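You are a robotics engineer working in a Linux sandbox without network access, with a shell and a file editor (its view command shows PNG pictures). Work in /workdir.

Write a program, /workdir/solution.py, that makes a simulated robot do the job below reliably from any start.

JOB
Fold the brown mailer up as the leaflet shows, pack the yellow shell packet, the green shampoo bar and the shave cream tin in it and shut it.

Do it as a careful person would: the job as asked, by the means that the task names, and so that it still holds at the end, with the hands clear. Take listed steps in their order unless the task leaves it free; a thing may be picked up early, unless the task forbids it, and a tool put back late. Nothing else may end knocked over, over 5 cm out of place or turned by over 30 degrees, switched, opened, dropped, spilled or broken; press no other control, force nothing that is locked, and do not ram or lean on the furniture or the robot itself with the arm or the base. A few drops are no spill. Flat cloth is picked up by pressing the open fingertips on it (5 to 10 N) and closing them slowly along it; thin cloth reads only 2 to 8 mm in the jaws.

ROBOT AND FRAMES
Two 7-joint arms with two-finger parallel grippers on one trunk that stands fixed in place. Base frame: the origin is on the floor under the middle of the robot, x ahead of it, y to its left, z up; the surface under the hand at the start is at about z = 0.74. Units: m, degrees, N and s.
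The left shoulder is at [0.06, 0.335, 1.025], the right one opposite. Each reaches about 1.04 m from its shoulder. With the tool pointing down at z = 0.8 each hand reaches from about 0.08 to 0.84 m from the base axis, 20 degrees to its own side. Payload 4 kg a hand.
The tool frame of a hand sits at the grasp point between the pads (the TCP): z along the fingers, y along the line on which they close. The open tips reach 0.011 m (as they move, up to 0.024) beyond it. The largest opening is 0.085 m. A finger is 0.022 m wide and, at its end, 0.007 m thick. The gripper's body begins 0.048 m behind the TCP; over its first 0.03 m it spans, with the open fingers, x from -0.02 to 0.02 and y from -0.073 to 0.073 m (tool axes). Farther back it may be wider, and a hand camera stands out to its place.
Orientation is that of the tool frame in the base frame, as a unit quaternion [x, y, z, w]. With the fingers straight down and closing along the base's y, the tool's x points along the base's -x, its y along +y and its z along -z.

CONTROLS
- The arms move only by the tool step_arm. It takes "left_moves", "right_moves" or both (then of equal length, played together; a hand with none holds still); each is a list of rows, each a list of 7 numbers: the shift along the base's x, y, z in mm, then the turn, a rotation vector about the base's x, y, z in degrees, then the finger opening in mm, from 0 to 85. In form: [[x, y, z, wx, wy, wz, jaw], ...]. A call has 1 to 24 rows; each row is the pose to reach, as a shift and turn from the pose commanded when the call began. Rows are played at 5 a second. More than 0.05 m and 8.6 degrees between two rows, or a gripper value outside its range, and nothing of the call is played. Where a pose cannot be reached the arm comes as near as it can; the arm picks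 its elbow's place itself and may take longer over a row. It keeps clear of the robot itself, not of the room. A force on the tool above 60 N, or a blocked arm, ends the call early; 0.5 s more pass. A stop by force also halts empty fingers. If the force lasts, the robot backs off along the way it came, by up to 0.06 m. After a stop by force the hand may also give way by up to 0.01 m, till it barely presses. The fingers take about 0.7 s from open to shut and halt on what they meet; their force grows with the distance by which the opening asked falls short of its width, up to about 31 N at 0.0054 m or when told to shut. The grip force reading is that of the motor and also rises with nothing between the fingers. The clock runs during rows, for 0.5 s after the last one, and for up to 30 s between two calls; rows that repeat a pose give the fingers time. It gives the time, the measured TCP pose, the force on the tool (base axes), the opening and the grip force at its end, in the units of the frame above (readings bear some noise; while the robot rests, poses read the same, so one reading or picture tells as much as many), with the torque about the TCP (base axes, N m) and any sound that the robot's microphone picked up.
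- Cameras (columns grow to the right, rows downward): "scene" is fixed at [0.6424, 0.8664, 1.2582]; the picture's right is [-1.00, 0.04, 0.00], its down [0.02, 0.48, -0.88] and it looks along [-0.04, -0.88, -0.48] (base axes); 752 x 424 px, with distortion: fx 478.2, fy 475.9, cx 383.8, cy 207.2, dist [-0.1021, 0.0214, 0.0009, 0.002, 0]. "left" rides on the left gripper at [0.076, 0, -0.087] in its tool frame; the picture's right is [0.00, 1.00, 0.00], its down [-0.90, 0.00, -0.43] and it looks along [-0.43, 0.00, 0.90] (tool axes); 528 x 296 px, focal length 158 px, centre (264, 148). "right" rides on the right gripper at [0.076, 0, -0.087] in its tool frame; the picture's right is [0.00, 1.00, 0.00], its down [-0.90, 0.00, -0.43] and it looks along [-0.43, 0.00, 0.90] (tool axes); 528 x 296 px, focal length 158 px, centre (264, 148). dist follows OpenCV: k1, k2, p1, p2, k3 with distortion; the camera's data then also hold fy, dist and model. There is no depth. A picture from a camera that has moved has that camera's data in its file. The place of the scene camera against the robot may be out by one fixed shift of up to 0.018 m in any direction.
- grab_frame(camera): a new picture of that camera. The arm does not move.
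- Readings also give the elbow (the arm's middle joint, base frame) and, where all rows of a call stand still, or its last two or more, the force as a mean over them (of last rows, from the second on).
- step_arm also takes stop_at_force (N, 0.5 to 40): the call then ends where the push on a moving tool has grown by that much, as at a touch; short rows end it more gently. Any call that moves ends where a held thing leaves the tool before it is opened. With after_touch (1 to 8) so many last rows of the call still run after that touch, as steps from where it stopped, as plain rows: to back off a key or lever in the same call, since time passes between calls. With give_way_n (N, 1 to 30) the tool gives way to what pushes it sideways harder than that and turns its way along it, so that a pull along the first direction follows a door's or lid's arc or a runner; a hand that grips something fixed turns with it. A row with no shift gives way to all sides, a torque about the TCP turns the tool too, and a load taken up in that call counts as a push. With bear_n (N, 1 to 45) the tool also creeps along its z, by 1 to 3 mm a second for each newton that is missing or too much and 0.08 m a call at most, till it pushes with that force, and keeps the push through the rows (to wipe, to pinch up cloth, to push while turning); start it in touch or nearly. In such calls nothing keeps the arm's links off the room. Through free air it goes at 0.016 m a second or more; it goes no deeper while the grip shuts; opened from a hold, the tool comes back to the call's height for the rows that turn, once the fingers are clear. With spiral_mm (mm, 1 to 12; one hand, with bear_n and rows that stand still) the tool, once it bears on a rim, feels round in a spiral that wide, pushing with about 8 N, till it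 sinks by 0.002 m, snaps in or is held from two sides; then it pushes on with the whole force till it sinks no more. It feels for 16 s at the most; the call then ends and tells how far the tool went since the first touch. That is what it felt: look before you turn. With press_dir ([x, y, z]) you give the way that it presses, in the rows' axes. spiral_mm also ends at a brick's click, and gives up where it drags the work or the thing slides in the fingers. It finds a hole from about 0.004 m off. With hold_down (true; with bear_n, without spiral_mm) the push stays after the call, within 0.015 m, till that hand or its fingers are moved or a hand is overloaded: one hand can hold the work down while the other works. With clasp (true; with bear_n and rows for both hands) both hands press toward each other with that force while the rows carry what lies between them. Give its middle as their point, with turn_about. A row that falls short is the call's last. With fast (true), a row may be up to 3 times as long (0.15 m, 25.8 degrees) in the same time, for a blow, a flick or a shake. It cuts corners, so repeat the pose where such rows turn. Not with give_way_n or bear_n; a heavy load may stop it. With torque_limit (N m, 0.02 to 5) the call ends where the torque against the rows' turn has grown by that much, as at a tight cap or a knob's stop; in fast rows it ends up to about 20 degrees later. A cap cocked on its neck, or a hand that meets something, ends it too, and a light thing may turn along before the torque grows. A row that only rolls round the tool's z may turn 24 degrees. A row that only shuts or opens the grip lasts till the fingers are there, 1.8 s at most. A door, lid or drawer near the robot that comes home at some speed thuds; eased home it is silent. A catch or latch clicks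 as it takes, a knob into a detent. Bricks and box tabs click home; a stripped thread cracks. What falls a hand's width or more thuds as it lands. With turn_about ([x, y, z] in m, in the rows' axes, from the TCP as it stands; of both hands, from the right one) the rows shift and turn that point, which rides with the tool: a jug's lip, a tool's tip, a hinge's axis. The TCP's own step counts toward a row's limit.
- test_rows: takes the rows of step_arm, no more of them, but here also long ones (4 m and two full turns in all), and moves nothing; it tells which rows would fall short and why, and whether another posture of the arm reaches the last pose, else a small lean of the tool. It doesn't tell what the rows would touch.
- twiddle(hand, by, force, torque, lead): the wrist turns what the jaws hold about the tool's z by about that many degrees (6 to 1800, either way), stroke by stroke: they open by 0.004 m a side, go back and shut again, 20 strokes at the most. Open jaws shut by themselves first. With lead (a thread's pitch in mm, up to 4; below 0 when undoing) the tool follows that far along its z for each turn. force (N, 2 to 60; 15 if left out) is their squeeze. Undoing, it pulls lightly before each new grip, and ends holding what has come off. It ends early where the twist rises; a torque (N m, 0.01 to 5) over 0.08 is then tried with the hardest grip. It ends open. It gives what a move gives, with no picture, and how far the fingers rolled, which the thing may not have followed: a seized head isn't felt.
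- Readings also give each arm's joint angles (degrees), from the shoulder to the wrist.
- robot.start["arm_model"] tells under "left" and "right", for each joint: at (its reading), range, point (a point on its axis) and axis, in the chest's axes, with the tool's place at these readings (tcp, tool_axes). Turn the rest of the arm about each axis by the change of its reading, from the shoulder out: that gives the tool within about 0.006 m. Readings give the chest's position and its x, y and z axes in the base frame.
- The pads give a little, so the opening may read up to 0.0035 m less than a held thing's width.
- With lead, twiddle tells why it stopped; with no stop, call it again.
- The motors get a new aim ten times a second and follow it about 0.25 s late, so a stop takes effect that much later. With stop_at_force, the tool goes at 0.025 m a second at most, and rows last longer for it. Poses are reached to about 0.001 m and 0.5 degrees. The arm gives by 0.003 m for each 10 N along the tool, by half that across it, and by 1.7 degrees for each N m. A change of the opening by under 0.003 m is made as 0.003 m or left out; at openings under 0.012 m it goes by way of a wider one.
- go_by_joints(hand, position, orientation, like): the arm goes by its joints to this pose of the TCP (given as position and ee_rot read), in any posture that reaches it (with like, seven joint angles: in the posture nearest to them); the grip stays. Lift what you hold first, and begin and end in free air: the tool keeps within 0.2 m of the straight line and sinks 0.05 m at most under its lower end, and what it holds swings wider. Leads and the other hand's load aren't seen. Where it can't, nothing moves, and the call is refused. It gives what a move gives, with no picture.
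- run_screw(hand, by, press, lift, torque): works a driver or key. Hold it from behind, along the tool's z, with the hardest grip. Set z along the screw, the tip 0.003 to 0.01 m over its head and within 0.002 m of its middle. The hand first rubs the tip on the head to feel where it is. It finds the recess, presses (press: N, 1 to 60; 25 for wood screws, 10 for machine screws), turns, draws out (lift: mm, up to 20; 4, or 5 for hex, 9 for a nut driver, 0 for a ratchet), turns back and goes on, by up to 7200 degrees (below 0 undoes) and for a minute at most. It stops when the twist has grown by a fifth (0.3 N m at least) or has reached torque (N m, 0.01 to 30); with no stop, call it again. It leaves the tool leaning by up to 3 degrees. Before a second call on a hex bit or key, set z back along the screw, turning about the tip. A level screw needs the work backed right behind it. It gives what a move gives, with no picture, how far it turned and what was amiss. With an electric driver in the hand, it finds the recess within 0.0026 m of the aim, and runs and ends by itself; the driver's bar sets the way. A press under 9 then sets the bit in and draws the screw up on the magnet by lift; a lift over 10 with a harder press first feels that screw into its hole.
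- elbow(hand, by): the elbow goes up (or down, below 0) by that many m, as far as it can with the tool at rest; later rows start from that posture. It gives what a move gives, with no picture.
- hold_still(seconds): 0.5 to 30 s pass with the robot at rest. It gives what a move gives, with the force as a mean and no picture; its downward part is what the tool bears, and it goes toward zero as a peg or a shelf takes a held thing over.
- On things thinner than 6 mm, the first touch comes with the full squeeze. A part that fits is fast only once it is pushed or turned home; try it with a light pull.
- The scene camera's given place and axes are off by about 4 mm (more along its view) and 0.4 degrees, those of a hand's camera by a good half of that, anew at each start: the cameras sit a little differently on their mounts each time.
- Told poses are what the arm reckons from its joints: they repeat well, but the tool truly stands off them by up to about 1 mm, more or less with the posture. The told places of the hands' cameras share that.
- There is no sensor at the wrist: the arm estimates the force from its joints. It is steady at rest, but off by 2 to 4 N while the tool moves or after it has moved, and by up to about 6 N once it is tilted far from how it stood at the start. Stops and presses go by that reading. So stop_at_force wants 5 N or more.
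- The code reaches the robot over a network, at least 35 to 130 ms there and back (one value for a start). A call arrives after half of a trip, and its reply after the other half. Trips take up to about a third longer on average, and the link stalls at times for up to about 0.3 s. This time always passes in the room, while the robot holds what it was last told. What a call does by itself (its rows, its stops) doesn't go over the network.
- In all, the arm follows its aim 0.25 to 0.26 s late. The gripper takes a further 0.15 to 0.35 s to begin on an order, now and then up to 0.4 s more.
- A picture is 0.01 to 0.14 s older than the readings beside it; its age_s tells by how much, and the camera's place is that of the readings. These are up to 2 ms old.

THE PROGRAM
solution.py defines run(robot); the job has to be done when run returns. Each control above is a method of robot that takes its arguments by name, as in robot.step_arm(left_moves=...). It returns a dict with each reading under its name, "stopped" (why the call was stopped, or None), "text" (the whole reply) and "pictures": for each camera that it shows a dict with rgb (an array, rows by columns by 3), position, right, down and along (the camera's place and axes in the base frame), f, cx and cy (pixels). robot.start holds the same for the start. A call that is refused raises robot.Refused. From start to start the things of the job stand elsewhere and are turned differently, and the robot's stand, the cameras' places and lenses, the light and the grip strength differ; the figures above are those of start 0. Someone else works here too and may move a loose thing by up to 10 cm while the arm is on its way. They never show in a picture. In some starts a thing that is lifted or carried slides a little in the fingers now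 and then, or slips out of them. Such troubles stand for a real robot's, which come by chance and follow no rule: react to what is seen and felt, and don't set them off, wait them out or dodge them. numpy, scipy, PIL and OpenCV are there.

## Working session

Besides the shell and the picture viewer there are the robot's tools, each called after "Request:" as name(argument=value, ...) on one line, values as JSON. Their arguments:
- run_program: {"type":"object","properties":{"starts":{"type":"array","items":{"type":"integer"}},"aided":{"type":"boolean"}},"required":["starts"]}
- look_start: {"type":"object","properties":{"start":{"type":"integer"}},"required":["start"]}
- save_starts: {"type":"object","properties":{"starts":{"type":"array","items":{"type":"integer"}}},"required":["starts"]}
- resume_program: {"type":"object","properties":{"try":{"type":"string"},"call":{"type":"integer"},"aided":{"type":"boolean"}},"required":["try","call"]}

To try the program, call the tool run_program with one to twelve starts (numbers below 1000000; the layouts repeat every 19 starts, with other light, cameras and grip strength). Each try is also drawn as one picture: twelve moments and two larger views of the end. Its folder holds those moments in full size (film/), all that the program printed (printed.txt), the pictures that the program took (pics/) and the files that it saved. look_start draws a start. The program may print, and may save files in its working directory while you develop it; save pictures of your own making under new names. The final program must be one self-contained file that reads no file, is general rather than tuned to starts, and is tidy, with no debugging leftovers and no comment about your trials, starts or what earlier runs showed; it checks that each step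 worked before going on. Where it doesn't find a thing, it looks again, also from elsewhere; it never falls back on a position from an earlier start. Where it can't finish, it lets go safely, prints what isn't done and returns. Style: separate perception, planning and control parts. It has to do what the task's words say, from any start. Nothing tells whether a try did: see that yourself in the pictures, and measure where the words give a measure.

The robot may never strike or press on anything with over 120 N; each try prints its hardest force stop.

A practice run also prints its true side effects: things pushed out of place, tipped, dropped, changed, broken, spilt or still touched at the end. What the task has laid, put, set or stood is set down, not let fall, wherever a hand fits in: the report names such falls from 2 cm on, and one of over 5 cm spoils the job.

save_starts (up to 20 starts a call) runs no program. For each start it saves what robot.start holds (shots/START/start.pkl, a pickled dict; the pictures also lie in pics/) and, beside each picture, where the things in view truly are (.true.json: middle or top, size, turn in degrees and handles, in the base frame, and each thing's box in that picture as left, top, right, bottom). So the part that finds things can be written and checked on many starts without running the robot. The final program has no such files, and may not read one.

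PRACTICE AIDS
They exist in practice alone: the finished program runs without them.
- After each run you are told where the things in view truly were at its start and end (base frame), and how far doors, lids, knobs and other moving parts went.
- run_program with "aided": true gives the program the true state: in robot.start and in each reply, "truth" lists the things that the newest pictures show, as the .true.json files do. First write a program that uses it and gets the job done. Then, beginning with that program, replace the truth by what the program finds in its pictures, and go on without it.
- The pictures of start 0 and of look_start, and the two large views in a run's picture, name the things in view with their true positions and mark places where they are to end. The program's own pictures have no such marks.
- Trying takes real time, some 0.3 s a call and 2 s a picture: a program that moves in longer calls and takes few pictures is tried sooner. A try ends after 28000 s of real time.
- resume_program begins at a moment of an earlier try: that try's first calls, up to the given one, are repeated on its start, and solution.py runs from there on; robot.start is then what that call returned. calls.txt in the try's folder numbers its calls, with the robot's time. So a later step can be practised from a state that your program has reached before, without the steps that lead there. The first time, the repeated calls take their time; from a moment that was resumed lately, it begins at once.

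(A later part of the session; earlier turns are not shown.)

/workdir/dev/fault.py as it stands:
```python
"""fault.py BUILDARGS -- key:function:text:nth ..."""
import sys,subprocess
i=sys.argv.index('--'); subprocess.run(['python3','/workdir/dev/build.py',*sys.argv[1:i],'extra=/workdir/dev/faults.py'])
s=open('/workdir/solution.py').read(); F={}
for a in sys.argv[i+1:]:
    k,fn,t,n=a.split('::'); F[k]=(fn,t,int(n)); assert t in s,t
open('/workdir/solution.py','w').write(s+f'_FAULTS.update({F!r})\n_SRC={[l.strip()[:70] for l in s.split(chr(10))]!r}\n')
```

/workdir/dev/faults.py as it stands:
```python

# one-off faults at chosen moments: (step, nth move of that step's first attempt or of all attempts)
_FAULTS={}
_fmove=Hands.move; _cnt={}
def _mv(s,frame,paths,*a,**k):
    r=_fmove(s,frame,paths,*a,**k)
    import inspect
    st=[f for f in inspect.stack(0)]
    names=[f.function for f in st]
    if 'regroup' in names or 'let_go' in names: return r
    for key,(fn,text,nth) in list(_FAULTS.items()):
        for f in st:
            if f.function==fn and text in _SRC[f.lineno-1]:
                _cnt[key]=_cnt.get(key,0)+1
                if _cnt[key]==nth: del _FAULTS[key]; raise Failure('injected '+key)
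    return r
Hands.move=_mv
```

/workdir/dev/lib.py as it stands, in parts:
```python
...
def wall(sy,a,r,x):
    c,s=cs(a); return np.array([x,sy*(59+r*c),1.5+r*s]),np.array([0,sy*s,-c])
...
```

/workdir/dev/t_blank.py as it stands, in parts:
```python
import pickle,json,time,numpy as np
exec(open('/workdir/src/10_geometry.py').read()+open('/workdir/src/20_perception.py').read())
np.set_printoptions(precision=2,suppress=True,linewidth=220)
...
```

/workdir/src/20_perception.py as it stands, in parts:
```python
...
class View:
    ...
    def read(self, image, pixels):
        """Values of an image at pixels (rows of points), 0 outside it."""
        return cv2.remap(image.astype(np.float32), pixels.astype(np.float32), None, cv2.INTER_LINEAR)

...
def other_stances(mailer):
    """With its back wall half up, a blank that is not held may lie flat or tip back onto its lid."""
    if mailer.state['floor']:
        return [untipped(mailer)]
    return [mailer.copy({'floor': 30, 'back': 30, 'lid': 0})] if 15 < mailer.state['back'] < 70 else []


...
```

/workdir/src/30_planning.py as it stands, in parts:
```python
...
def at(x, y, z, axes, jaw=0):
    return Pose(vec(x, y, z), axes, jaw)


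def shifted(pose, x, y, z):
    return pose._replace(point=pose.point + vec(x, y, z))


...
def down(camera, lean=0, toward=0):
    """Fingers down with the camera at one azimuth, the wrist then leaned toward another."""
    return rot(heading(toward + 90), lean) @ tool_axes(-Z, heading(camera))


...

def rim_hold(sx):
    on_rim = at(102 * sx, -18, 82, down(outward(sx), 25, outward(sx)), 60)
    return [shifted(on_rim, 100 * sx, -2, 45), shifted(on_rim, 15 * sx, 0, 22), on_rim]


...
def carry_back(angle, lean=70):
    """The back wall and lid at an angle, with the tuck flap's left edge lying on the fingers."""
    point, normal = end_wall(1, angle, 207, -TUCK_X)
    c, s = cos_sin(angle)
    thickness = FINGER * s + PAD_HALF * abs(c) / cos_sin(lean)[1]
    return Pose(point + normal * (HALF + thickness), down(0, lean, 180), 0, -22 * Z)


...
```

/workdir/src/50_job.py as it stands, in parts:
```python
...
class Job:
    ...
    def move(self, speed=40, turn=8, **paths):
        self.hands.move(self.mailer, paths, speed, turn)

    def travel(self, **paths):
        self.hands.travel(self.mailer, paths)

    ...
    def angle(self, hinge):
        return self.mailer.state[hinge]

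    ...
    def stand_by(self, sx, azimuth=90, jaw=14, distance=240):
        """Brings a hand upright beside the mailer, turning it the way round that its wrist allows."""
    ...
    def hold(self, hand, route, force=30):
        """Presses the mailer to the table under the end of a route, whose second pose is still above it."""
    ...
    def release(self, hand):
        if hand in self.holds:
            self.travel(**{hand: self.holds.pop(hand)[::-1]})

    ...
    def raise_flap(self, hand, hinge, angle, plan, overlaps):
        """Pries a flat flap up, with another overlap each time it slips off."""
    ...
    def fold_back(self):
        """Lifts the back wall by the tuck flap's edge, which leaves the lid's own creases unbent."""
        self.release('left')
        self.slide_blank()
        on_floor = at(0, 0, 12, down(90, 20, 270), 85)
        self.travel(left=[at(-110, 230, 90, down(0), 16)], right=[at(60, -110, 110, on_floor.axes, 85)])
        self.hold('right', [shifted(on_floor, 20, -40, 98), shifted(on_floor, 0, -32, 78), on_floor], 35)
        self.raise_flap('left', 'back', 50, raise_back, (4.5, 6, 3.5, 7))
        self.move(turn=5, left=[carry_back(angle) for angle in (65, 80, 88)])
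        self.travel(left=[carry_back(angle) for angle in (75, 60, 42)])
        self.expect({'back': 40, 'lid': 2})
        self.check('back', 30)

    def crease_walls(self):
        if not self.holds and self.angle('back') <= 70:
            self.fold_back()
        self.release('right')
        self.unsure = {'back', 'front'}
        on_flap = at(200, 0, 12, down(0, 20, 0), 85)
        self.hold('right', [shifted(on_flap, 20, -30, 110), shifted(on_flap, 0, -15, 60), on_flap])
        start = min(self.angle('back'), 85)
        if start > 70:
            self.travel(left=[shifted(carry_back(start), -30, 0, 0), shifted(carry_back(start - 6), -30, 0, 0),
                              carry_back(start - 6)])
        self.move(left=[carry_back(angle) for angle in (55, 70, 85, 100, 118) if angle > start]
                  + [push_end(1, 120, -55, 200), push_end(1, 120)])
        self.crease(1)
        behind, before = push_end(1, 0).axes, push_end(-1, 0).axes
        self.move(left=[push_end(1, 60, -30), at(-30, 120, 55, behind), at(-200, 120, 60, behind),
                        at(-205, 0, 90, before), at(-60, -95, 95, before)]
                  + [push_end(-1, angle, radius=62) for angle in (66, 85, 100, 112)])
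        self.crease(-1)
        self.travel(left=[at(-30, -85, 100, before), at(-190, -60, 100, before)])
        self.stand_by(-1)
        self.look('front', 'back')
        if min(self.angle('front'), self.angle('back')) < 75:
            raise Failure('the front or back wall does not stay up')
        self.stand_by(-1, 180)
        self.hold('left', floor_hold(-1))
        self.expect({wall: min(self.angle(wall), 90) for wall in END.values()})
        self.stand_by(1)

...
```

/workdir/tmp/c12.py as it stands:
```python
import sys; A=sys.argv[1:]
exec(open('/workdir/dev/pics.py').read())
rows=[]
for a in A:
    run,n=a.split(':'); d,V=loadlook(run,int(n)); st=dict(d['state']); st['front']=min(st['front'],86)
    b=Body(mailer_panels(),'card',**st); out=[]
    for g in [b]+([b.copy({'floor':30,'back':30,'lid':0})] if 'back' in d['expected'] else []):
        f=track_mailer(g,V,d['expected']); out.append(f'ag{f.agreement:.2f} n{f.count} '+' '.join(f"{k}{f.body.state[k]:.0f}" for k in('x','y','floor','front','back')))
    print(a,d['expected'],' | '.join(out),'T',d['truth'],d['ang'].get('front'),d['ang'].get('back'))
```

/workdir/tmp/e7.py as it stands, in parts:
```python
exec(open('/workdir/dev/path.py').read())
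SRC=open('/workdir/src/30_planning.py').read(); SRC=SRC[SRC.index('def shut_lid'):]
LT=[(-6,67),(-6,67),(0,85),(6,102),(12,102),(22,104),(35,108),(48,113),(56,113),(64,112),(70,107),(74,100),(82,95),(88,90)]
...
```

```bash
cd /workdir; python3 - <<'E'
p='/workdir/src/30_planning.py'; s=open(p).read()
s=s.replace('''def rim_hold(sx):''','''def flap_hold():
    """The way down to the right side wall while it lies flat, well clear of the front and back wall."""
    on_flap = at(200, 0, 12, down(0, 20, 0), 85)
    return [shifted(on_flap, 20, -30, 110), shifted(on_flap, 0, -15, 60), on_flap]


def rim_hold(sx):''')
open(p,'w').write(s)
p='/workdir/src/50_job.py'; s=open(p).read()
old=s[s.index("        on_floor = at(0, 0, 12, down(90, 20, 270), 85)"):s.index("        self.raise_flap('left', 'back'")]
new='''        if self.angle('back') > 15:
            self.stand_by(-1)
            self.stand_by(1)
            self.hold('right', flap_hold())
            self.travel(left=[at(-200, 250, 130, down(30), 16), at(-130, 280, 110, down(0), 16)])
        else:
            on_floor = at(0, 0, 12, down(90, 20, 270), 85)
            self.travel(left=[at(-110, 230, 90, down(0), 16)], right=[at(60, -110, 110, on_floor.axes, 85)])
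            self.hold('right', [shifted(on_floor, 20, -40, 98), shifted(on_floor, 0, -32, 78), on_floor], 35)
'''
s=s.replace(old,new)
old=s[s.index("    def crease_walls(self):"):s.index("        self.move(left=[carry_back(angle) for angle in (55, 70")]
new='''    def crease_walls(self):
        """Goes on from the lid lying on the left hand; after a mishap, that hand first gets behind it again."""
        if not self.holds:
            if self.angle('back') <= 70:
                self.fold_back()
            else:
                self.stand_by(-1)
                self.stand_by(1)
        self.release('right')
        self.unsure = {'back', 'front'}
        self.hold('right', flap_hold())
        start = min(self.angle('back'), 85)
        if start > 70:
            self.travel(left=[shifted(carry_back(start), -30, 0, 0), shifted(carry_back(start - 6), -30, 0, 0),
                              carry_back(start - 6)])
'''
s=s.replace(old,new)
open(p,'w').write(s)
E
python3 dev/fault.py stop=6 -- "back::fold_back::(75, 60, 42)::1" "crease::crease_walls::self.crease(-1)::1"
```

```text
(no output)
```

Request:
run_program(starts=[1018,1115], aided=true)

```text
start 1018: the program ran to its end; ended at 417 s after 225 calls; force stops 0; side effects: kit box is still touched; picture: runs/067_start1018/film.png
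truly, at the start (base frame, m): brown mailer middle [0.428, 0.175, 0.741], turned -109.0 degrees; yellow shell packet middle [0.557, -0.282, 0.756], turned -144.0 degrees; brown mailer inside top [0.431, 0.173, 0.743], turned -109.0 degrees; green shampoo bar middle [0.51, -0.218, 0.756], turned -144.0 degrees; shave cream tin middle [0.462, -0.154, 0.756], turned -144.0 degrees; brown goods board middle [0.51, -0.218, 0.744], turned -144.0 degrees; brown mailer back wall middle [0.517, 0.144, 0.741], turned to -0.0 degrees (shut 90.0, open 0.0); brown mailer left back ear middle [0.556, 0.259, 0.741], turned to 0.0 degrees (shut 90.0, open 0.0); brown mailer lid middle [0.605, 0.113, 0.741], turned to -0.0 degrees (shut 90.0, open 0.0); brown mailer left outer wall middle [0.472, 0.301, 0.741], turned to -0.0 degrees (shut 90.0, open 0.0); brown mailer left lid wing middle [0.642, 0.22, 0.741], turned to 0.0 degrees (shut 90.0, open 0.0); brown mailer left wall top middle [0.484, 0.338, 0.741], turned to 0.0 degrees (shut 90.0, open 0.0); brown mailer right back ear middle [0.476, 0.029, 0.741], turned to 0.0 degrees (shut 90.0, open 0.0); brown mailer right lid wing middle [0.568, 0.006, 0.741], turned to 0.0 degrees (shut 90.0, open 0.0); brown mailer front wall middle [0.339, 0.206, 0.741], turned to 0.0 degrees (shut 90.0, open 0.0); brown mailer right inner wall middle [0.358, -0.025, 0.741], turned to 0.0 degrees (shut 90.0, open 0.0)
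truly, at the end (base frame, m): brown mailer middle [0.466, 0.225, 0.741], turned -93.0 degrees; yellow shell packet middle [0.557, -0.282, 0.756], turned -144.0 degrees; brown mailer inside top [0.47, 0.225, 0.743], turned -93.0 degrees; shave cream tin middle [0.462, -0.154, 0.756], turned -144.0 degrees; brown mailer right inner wall middle [0.455, 0.015, 0.742], turned to 0.3 degrees (shut 90.0, open 0.0); brown mailer right wall top middle [0.457, 0.053, 0.742], turned to -0.3 degrees (shut 90.0, open 0.0); brown mailer front wall middle [0.405, 0.229, 0.777], turned to 86.7 degrees (shut 90.0, open 0.0); brown mailer back wall middle [0.528, 0.222, 0.777], turned to 85.6 degrees (shut 90.0, open 0.0); brown mailer left outer wall middle [0.473, 0.359, 0.741], turned to 0.0 degrees (shut 90.0, open 0.0); brown mailer right outer wall middle [0.459, 0.092, 0.742], turned to 0.0 degrees (shut 90.0, open 0.0); brown mailer left front ear middle [0.393, 0.343, 0.775], turned to -44.3 degrees (shut 90.0, open 0.0); brown mailer left back ear middle [0.552, 0.335, 0.774], turned to -45.0 degrees (shut 90.0, open 0.0); brown mailer right front ear middle [0.426, 0.128, 0.777], turned to 81.0 degrees (shut 90.0, open 0.0); brown mailer right back ear middle [0.497, 0.125, 0.778], turned to 82.3 degrees (shut 90.0, open 0.0); brown mailer left wall top middle [0.475, 0.398, 0.742], turned to 0.4 degrees (shut 90.0, open 0.0); brown mailer lid middle [0.535, 0.222, 0.87], turned to -0.4 degrees (shut 90.0, open 0.0)
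truly, parts that move: brown mailer back wall turns from 90 (shut) to 0 (open) degrees: -0 at the start, -0 to 162.5 on the way, 85.6 at the end; brown mailer left back ear turns from 90 (shut) to 0 (open) degrees: 0 at the start, -78.7 to 0 on the way, -45 at the end; brown mailer lid turns from 90 (shut) to 0 (open) degrees: -0 at the start, -14.9 to 11.1 on the way, -0.4 at the end; brown mailer left outer wall turns from 90 (shut) to 0 (open) degrees: -0 at the start, -0 to 0.4 on the way, 0 at the end; brown mailer left lid wing turns from 90 (shut) to 0 (open) degrees: 0 at the start, -8.9 to 2.6 on the way, -1.1 at the end; brown mailer left wall top turns from 90 (shut) to 0 (open) degrees: 0 at the start, -0.1 to 0.4 on the way, 0.4 at the end; brown mailer right back ear turns from 90 (shut) to 0 (open) degrees: 0 at the start, -78.7 to 144.7 on the way, 82.3 at the end; brown mailer right lid wing turns from 90 (shut) to 0 (open) degrees: 0 at the start, 0 to 0 on the way, -0 at the end
Trying to fold the back wall up: injected back.
Trying to crease both walls: injected crease.
The mailer is folded, packed and shut.

start 1115: the program ran to its end; ended at 281 s after 166 calls; force stops 0; side effects: none; picture: runs/067_start1115/film.png
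truly, at the start (base frame, m): brown mailer middle [0.409, 0.266, 0.741], turned -100.0 degrees; yellow shell packet middle [0.535, -0.149, 0.756], turned 99.0 degrees; brown mailer inside top [0.413, 0.265, 0.743], turned -100.0 degrees; green shampoo bar middle [0.614, -0.136, 0.756], turned 99.0 degrees; shave cream tin middle [0.693, -0.123, 0.756], turned 99.0 degrees; brown mailer back wall middle [0.503, 0.25, 0.741], turned to -0.0 degrees (shut 90.0, open 0.0); brown mailer left back ear middle [0.522, 0.369, 0.741], turned to 0.0 degrees (shut 90.0, open 0.0); brown mailer left outer wall middle [0.432, 0.398, 0.741], turned to -0.0 degrees (shut 90.0, open 0.0); brown mailer lid middle [0.594, 0.234, 0.741], turned to -0.0 degrees (shut 90.0, open 0.0); brown mailer left lid wing middle [0.614, 0.345, 0.741], turned to 0.0 degrees (shut 90.0, open 0.0); brown mailer left wall top middle [0.439, 0.436, 0.741], turned to 0.0 degrees (shut 90.0, open 0.0); brown mailer right back ear middle [0.481, 0.13, 0.741], turned to 0.0 degrees (shut 90.0, open 0.0); brown mailer left inner wall middle [0.446, 0.474, 0.741], turned to 0.0 degrees (shut 90.0, open 0.0); brown mailer front wall middle [0.317, 0.282, 0.741], turned to -0.0 degrees (shut 90.0, open 0.0); brown mailer left front ear middle [0.338, 0.401, 0.741], turned to -0.0 degrees (shut 90.0, open 0.0); brown goods board middle [0.614, -0.136, 0.744], turned 99.0 degrees
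truly, at the end (base frame, m): brown mailer middle [0.55, 0.232, 0.757], turned -91.0 degrees; yellow shell packet middle [0.535, -0.149, 0.756], turned 99.0 degrees; brown mailer inside top [0.554, 0.232, 0.758], turned -91.0 degrees; shave cream tin middle [0.693, -0.123, 0.756], turned 99.0 degrees; brown mailer front wall middle [0.501, 0.233, 0.807], turned to 87.3 degrees (shut 90.0, open 0.0); brown mailer right front ear middle [0.492, 0.112, 0.808], turned to -15.8 degrees (shut 90.0, open 0.0); brown mailer left lid wing middle [0.733, 0.344, 0.771], turned to -0.0 degrees (shut 90.0, open 0.0); brown mailer left front ear middle [0.494, 0.353, 0.808], turned to -16.1 degrees (shut 90.0, open 0.0); brown mailer lid middle [0.732, 0.231, 0.771], turned to -0.1 degrees (shut 90.0, open 0.0); brown mailer right outer wall middle [0.549, 0.098, 0.757], turned to 0.0 degrees (shut 90.0, open 0.0); brown mailer left back ear middle [0.641, 0.353, 0.75], turned to 0.0 degrees (shut 90.0, open 0.0); brown mailer tuck flap middle [0.819, 0.23, 0.792], turned to 0.6 degrees (shut 90.0, open 0.0); brown mailer back wall middle [0.642, 0.231, 0.75], turned to 28.4 degrees (shut 90.0, open 0.0); brown mailer right wall top middle [0.548, 0.059, 0.757], turned to 0.1 degrees (shut 90.0, open 0.0); brown mailer left outer wall middle [0.551, 0.366, 0.757], turned to 0.0 degrees (shut 90.0, open 0.0); brown mailer right inner wall middle [0.548, 0.021, 0.757], turned to 0.0 degrees (shut 90.0, open 0.0)
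truly, parts that move: brown mailer back wall turns from 90 (shut) to 0 (open) degrees: -0 at the start, -0 to 81.3 on the way, 28.4 at the end; brown mailer left back ear turns from 90 (shut) to 0 (open) degrees: 0 at the start, 0 to 0.1 on the way, 0 at the end; brown mailer left outer wall turns from 90 (shut) to 0 (open) degrees: -0 at the start, -0 to -0 on the way, 0 at the end; brown mailer lid turns from 90 (shut) to 0 (open) degrees: -0 at the start, -0.3 to 10.7 on the way, -0.1 at the end; brown mailer left lid wing turns from 90 (shut) to 0 (open) degrees: 0 at the start, 0 to 0 on the way, -0 at the end; brown mailer left wall top turns from 90 (shut) to 0 (open) degrees: 0 at the start, 0 to 0.1 on the way, 0.1 at the end; brown mailer right back ear turns from 90 (shut) to 0 (open) degrees: 0 at the start, 0 to 0.1 on the way, 0.1 at the end; brown mailer left inner wall turns from 90 (shut) to 0 (open) degrees: 0 at the start, 0 to 0 on the way, -0 at the end
Trying to fold the back wall up: injected back.
Trying to fold the back wall up: the mailer cannot be made out.
Trying to fold the back wall up: the mailer cannot be made out.
Trying to fold the back wall up: the mailer cannot be made out.
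Not done: fold the back wall up; crease both walls; fold the right ears in.
```

```bash
cd /workdir; awk '/^FAIL injected back/{f=1} f' runs/067_start1115/log.txt | head -14 | cut -c1-120;  awk '/^FAIL injected back/{f=1} f' runs/067_start1115/log.txt | grep "^ L\|^==" | head -5 | cut -c1-100; echo; grep -A3 "^== 4" runs/062_start1115/log.txt | cut -c1-120
```

```text
FAIL injected back
#77 127s l:[-62 226 118] F[-3 0 -1] w10 [-1.1 1. 0.3] 
#78 130s l:[-128 227 141] F[-1 2 -1] w10 [-1.1 1.1 0.2] B31
#79 131s l:[-128 187 171] F[-3 1 -2] w10 [-1.1 1.1 0.2] 
#80 ! stopped in row 3 (right hand): the held thing left the tool;
#81 134s r:[20 -40 110] F[-1 1 0] w85 [2.2 -6. 0.2] B30 LID0 F81
#82 136s l:[-241 -29 129] F[-2 0 3] w85 [2.1 -6.2 0.3] 
#83 141s l:[-239 -31 130] F[-2 0 1] w85 [2.1 -6.2 0.3] 
#84 143s r:[240 -31 130] F[-1 0 0] w85 [10. -1.8 2.4] 
#85 144s r:[240 -29 129] F[-1 -1 0] w85 [10. -1.8 2.4] 
#86 148s l:[-240 -40 170] F[0 2 1] w85 r:[240 -40 171] F[0 1 0] w85 [10. -1.8 2.4] 
 L15 ag0.49 n279 err [-0.3 5.1 -0.] F97/81.8 B-0/29.6
== 3 fold the back wall up (call 88, 200s real)
#90 155s l:[-110 230 90] F[-1 1 0] w16 r:[60 -109 110] F[0 1 0] w85 [-0.1 5.1 -0.] 
 L15 ag0.49 n279 err [-0.3 5.1 -0.] F97/81.8 B-0/29.6
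== 3 fold the back wall up (call 88, 200s real)
 L16 ag0.40 n180 err [-0.7 6.3 -0.2] F97/83.4 B-0/28.5
 L17 ag0.20 n37 err [11.8 2.2 -0.7] F101/84.2 B0/28.5 RFE-7/-15.8
 L18 ag0.45 n251 err [-1.6 -15. -0.2] F99/84.2 B9/28.5

== 4 crease both walls (call 78, 178s real)
#79 ! stopped in row 4 (right hand): the held thing left the tool;
#80 129s r:[20 -40 110] F[-1 0 0] w85 [4.4 -7.3 -0.2] B38
#81 133s r:[200 -15 71] F[1 0 2] w85 [6.3 -9.2 0.1] 
```

```bash
cd /workdir; export OMP_NUM_THREADS=1; python3 - <<'E'
p='/workdir/src/20_perception.py'; s=open(p).read()
s=s.replace("""if 15 < mailer.state['back'] < 70 else []""","""if mailer.state['back'] < 70 else []""")
s=s.replace('''"""With its back wall half up, a blank that is not held may lie flat or tip back onto its lid."""''','''"""Till its back wall stands, a blank that is not held may lie flat or tip back onto its lid."""''')
open(p,'w').write(s)
p='/workdir/src/50_job.py'; s=open(p).read()
s=s.replace("if self.angle('back') > 15:","if max(self.angle('back'), self.angle('floor')) > 15:")
open(p,'w').write(s)
E
python3 tmp/c12.py 067_start1115:15 067_start1115:16 062_start1075:14 | cut -c1-110; python3 dev/fault.py stop=5 -- "back::fold_back::(75, 60, 42)::1"
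```

```text
067_start1115:15 ('back',) ag0.94 n499 x448 y216 floor27 front85 back27 | ag0.95 n501 x448 y216 floor27 front8
067_start1115:16 () ag0.92 n373 x461 y222 floor29 front83 back29 T [467.1 221.9 -89.1] 83.4 28.5
062_start1075:14 ('back',) ag0.44 n79 x460 y229 floor0 front83 back50 | ag0.43 n69 x460 y231 floor30 front86 b
```

Request:
run_program(starts=[1115,1028], aided=true)

```text
start 1115: the program ran to its end; ended at 283 s after 155 calls; force stops 0; side effects: kit box is still touched; picture: runs/068_start1115/film.png
truly, at the start (base frame, m): brown mailer middle [0.409, 0.266, 0.741], turned -100.0 degrees; yellow shell packet middle [0.535, -0.149, 0.756], turned 99.0 degrees; brown mailer inside top [0.413, 0.265, 0.743], turned -100.0 degrees; green shampoo bar middle [0.614, -0.136, 0.756], turned 99.0 degrees; shave cream tin middle [0.693, -0.123, 0.756], turned 99.0 degrees; brown mailer back wall middle [0.503, 0.25, 0.741], turned to -0.0 degrees (shut 90.0, open 0.0); brown mailer left back ear middle [0.522, 0.369, 0.741], turned to 0.0 degrees (shut 90.0, open 0.0); brown mailer left outer wall middle [0.432, 0.398, 0.741], turned to -0.0 degrees (shut 90.0, open 0.0); brown mailer lid middle [0.594, 0.234, 0.741], turned to -0.0 degrees (shut 90.0, open 0.0); brown mailer left lid wing middle [0.614, 0.345, 0.741], turned to 0.0 degrees (shut 90.0, open 0.0); brown mailer left wall top middle [0.439, 0.436, 0.741], turned to 0.0 degrees (shut 90.0, open 0.0); brown mailer right back ear middle [0.481, 0.13, 0.741], turned to 0.0 degrees (shut 90.0, open 0.0); brown mailer left inner wall middle [0.446, 0.474, 0.741], turned to 0.0 degrees (shut 90.0, open 0.0); brown mailer front wall middle [0.317, 0.282, 0.741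], turned to -0.0 degrees (shut 90.0, open 0.0); brown mailer left front ear middle [0.338, 0.401, 0.741], turned to -0.0 degrees (shut 90.0, open 0.0); brown goods board middle [0.614, -0.136, 0.744], turned 99.0 degrees
truly, at the end (base frame, m): brown mailer middle [0.432, 0.216, 0.741], turned -87.0 degrees; yellow shell packet middle [0.535, -0.149, 0.756], turned 99.0 degrees; brown mailer inside top [0.436, 0.216, 0.743], turned -87.0 degrees; green shampoo bar middle [0.614, -0.136, 0.756], turned 99.0 degrees; brown mailer front wall middle [0.372, 0.213, 0.777], turned to 88.7 degrees (shut 90.0, open 0.0); brown mailer back wall middle [0.492, 0.219, 0.777], turned to 88.5 degrees (shut 90.0, open 0.0); brown mailer left outer wall middle [0.426, 0.35, 0.742], turned to 0.5 degrees (shut 90.0, open 0.0); brown mailer left front ear middle [0.348, 0.326, 0.775], turned to -44.4 degrees (shut 90.0, open 0.0); brown mailer left back ear middle [0.504, 0.334, 0.775], turned to -42.5 degrees (shut 90.0, open 0.0); brown mailer left wall top middle [0.424, 0.389, 0.742], turned to 0.4 degrees (shut 90.0, open 0.0); brown mailer lid middle [0.494, 0.219, 0.87], turned to 0.3 degrees (shut 90.0, open 0.0); brown mailer left lid wing middle [0.489, 0.332, 0.87], turned to -1.2 degrees (shut 90.0, open 0.0); brown mailer right lid wing middle [0.499, 0.106, 0.87], turned to 0.0 degrees (shut 90.0, open 0.0); brown mailer right inner wall middle [0.441, 0.005, 0.742], turned to 0.2 degrees (shut 90.0, open 0.0); brown mailer left inner wall middle [0.422, 0.427, 0.743], turned to 0.3 degrees (shut 90.0, open 0.0); brown mailer right wall top middle [0.44, 0.043, 0.742], turned to -0.3 degrees (shut 90.0, open 0.0)
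truly, parts that move: brown mailer back wall turns from 90 (shut) to 0 (open) degrees: -0 at the start, -0 to 162.4 on the way, 88.5 at the end; brown mailer left back ear turns from 90 (shut) to 0 (open) degrees: 0 at the start, -78.1 to 0.1 on the way, -42.5 at the end; brown mailer left outer wall turns from 90 (shut) to 0 (open) degrees: -0 at the start, -0 to 0.5 on the way, 0.5 at the end; brown mailer lid turns from 90 (shut) to 0 (open) degrees: -0 at the start, -13.8 to 10.5 on the way, 0.3 at the end; brown mailer left lid wing turns from 90 (shut) to 0 (open) degrees: 0 at the start, -7.4 to 2.9 on the way, -1.2 at the end; brown mailer left wall top turns from 90 (shut) to 0 (open) degrees: 0 at the start, 0 to 0.4 on the way, 0.4 at the end; brown mailer right back ear turns from 90 (shut) to 0 (open) degrees: 0 at the start, -78.1 to 0.1 on the way, -42.5 at the end; brown mailer left inner wall turns from 90 (shut) to 0 (open) degrees: 0 at the start, 0 to 0.4 on the way, 0.3 at the end
Trying to fold the back wall up: injected back.
The mailer is folded, packed and shut.

start 1028: the program ran to its end; ended at 285 s after 165 calls; force stops 0; side effects: kit box is still touched; picture: runs/068_start1028/film.png
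truly, at the start (base frame, m): brown mailer middle [0.53, 0.045, 0.741], turned -67.0 degrees; yellow shell packet middle [0.595, -0.305, 0.756], turned -64.0 degrees; brown mailer inside top [0.534, 0.047, 0.743], turned -67.0 degrees; green shampoo bar middle [0.523, -0.339, 0.756], turned -64.0 degrees; shave cream tin middle [0.451, -0.374, 0.756], turned -64.0 degrees; brown mailer back wall middle [0.617, 0.083, 0.741], turned to -0.0 degrees (shut 90.0, open 0.0); brown mailer left outer wall middle [0.478, 0.169, 0.741], turned to -0.0 degrees (shut 90.0, open 0.0); brown mailer left back ear middle [0.568, 0.194, 0.741], turned to 0.0 degrees (shut 90.0, open 0.0); brown mailer left wall top middle [0.462, 0.204, 0.741], turned to 0.0 degrees (shut 90.0, open 0.0); brown mailer front wall middle [0.444, 0.008, 0.741], turned to 0.0 degrees (shut 90.0, open 0.0); brown mailer left front ear middle [0.397, 0.12, 0.741], turned to -0.0 degrees (shut 90.0, open 0.0); brown mailer left inner wall middle [0.447, 0.239, 0.741], turned to 0.0 degrees (shut 90.0, open 0.0); brown mailer lid middle [0.703, 0.119, 0.741], turned to -0.0 degrees (shut 90.0, open 0.0); brown mailer left lid wing middle [0.658, 0.224, 0.741], turned to 0.0 degrees (shut 90.0, open 0.0); brown mailer right back ear middle [0.664, -0.029, 0.741], turned to 0.0 degrees (shut 90.0, open 0.0); brown goods board middle [0.523, -0.339, 0.744], turned -64.0 degrees
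truly, at the end (base frame, m): brown mailer middle [0.439, 0.214, 0.741], turned -87.0 degrees; yellow shell packet middle [0.595, -0.305, 0.756], turned -64.0 degrees; brown mailer inside top [0.443, 0.214, 0.743], turned -87.0 degrees; green shampoo bar middle [0.523, -0.339, 0.756], turned -64.0 degrees; shave cream tin middle [0.451, -0.374, 0.756], turned -64.0 degrees; brown mailer front wall middle [0.38, 0.211, 0.777], turned to 89.5 degrees (shut 90.0, open 0.0); brown mailer back wall middle [0.499, 0.217, 0.777], turned to 89.0 degrees (shut 90.0, open 0.0); brown mailer left outer wall middle [0.432, 0.348, 0.742], turned to 0.2 degrees (shut 90.0, open 0.0); brown mailer left front ear middle [0.355, 0.323, 0.775], turned to -44.4 degrees (shut 90.0, open 0.0); brown mailer left back ear middle [0.51, 0.332, 0.775], turned to -42.5 degrees (shut 90.0, open 0.0); brown mailer left wall top middle [0.43, 0.387, 0.742], turned to 0.1 degrees (shut 90.0, open 0.0); brown mailer lid middle [0.504, 0.217, 0.87], turned to -3.4 degrees (shut 90.0, open 0.0); brown mailer left lid wing middle [0.498, 0.331, 0.87], turned to -1.2 degrees (shut 90.0, open 0.0); brown mailer right inner wall middle [0.451, 0.003, 0.742], turned to 0.3 degrees (shut 90.0, open 0.0); brown mailer right lid wing middle [0.51, 0.104, 0.87], turned to 0.0 degrees (shut 90.0, open 0.0); brown mailer left inner wall middle [0.428, 0.425, 0.742], turned to 0.1 degrees (shut 90.0, open 0.0)
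truly, parts that move: brown mailer back wall turns from 90 (shut) to 0 (open) degrees: -0 at the start, -0 to 162.5 on the way, 89 at the end; brown mailer left outer wall turns from 90 (shut) to 0 (open) degrees: -0 at the start, -0 to 0.2 on the way, 0.2 at the end; brown mailer left back ear turns from 90 (shut) to 0 (open) degrees: 0 at the start, -78.2 to 0.1 on the way, -42.5 at the end; brown mailer left wall top turns from 90 (shut) to 0 (open) degrees: 0 at the start, 0 to 0.1 on the way, 0.1 at the end; brown mailer front wall turns from 90 (shut) to 0 (open) degrees: 0 at the start, 0 to 163.1 on the way, 89.5 at the end; brown mailer left front ear turns from 90 (shut) to 0 (open) degrees: -0 at the start, -78.8 to -0 on the way, -44.4 at the end; brown mailer left inner wall turns from 90 (shut) to 0 (open) degrees: 0 at the start, 0 to 0.1 on the way, 0.1 at the end; brown mailer lid turns from 90 (shut) to 0 (open) degrees: -0 at the start, -16.8 to 10.7 on the way, -3.4 at the end
Trying to fold the back wall up: injected back.
The mailer is folded, packed and shut.
```

```bash
cd /workdir && wc -l src/*.py && cat dev/build.py
```

```text
  214 src/10_geometry.py
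  422 src/20_perception.py
  533 src/30_planning.py
  263 src/40_control.py
  649 src/50_job.py
 2081 total
"""build.py final | build.py [stop=N] [resume=RUN:STEP] [extra=file]"""
import sys,glob,base64,zlib,pickle
A=dict(a.split('=') if '=' in a else (a,1) for a in sys.argv[1:])
s=''.join(open(f).read() for f in sorted(glob.glob('/workdir/src/*.py')))
if 'final' not in A:
    s+=open('/workdir/dev/wrap.py').read()
    if 'stop' in A: s+=f"_D.STOP={A['stop']}\n"
    if 'resume' in A:
        r,st=A['resume'].split(':'); d=glob.glob(f'/workdir/runs/{r}*')[0]; b=open(f'{d}/state{int(st):02d}.pkl','rb').read()
        s+=f"_D.RESUME={base64.b64encode(zlib.compress(b))!r}\n"; print('resume',d.split('/')[-1],'call',pickle.loads(b)['call'])
    if 'k' in A: s+=f"_D.K={A['k']}\n"
    if 'extra' in A: s+=open(A['extra']).read()
open('/workdir/solution.py','w').write(s)
```

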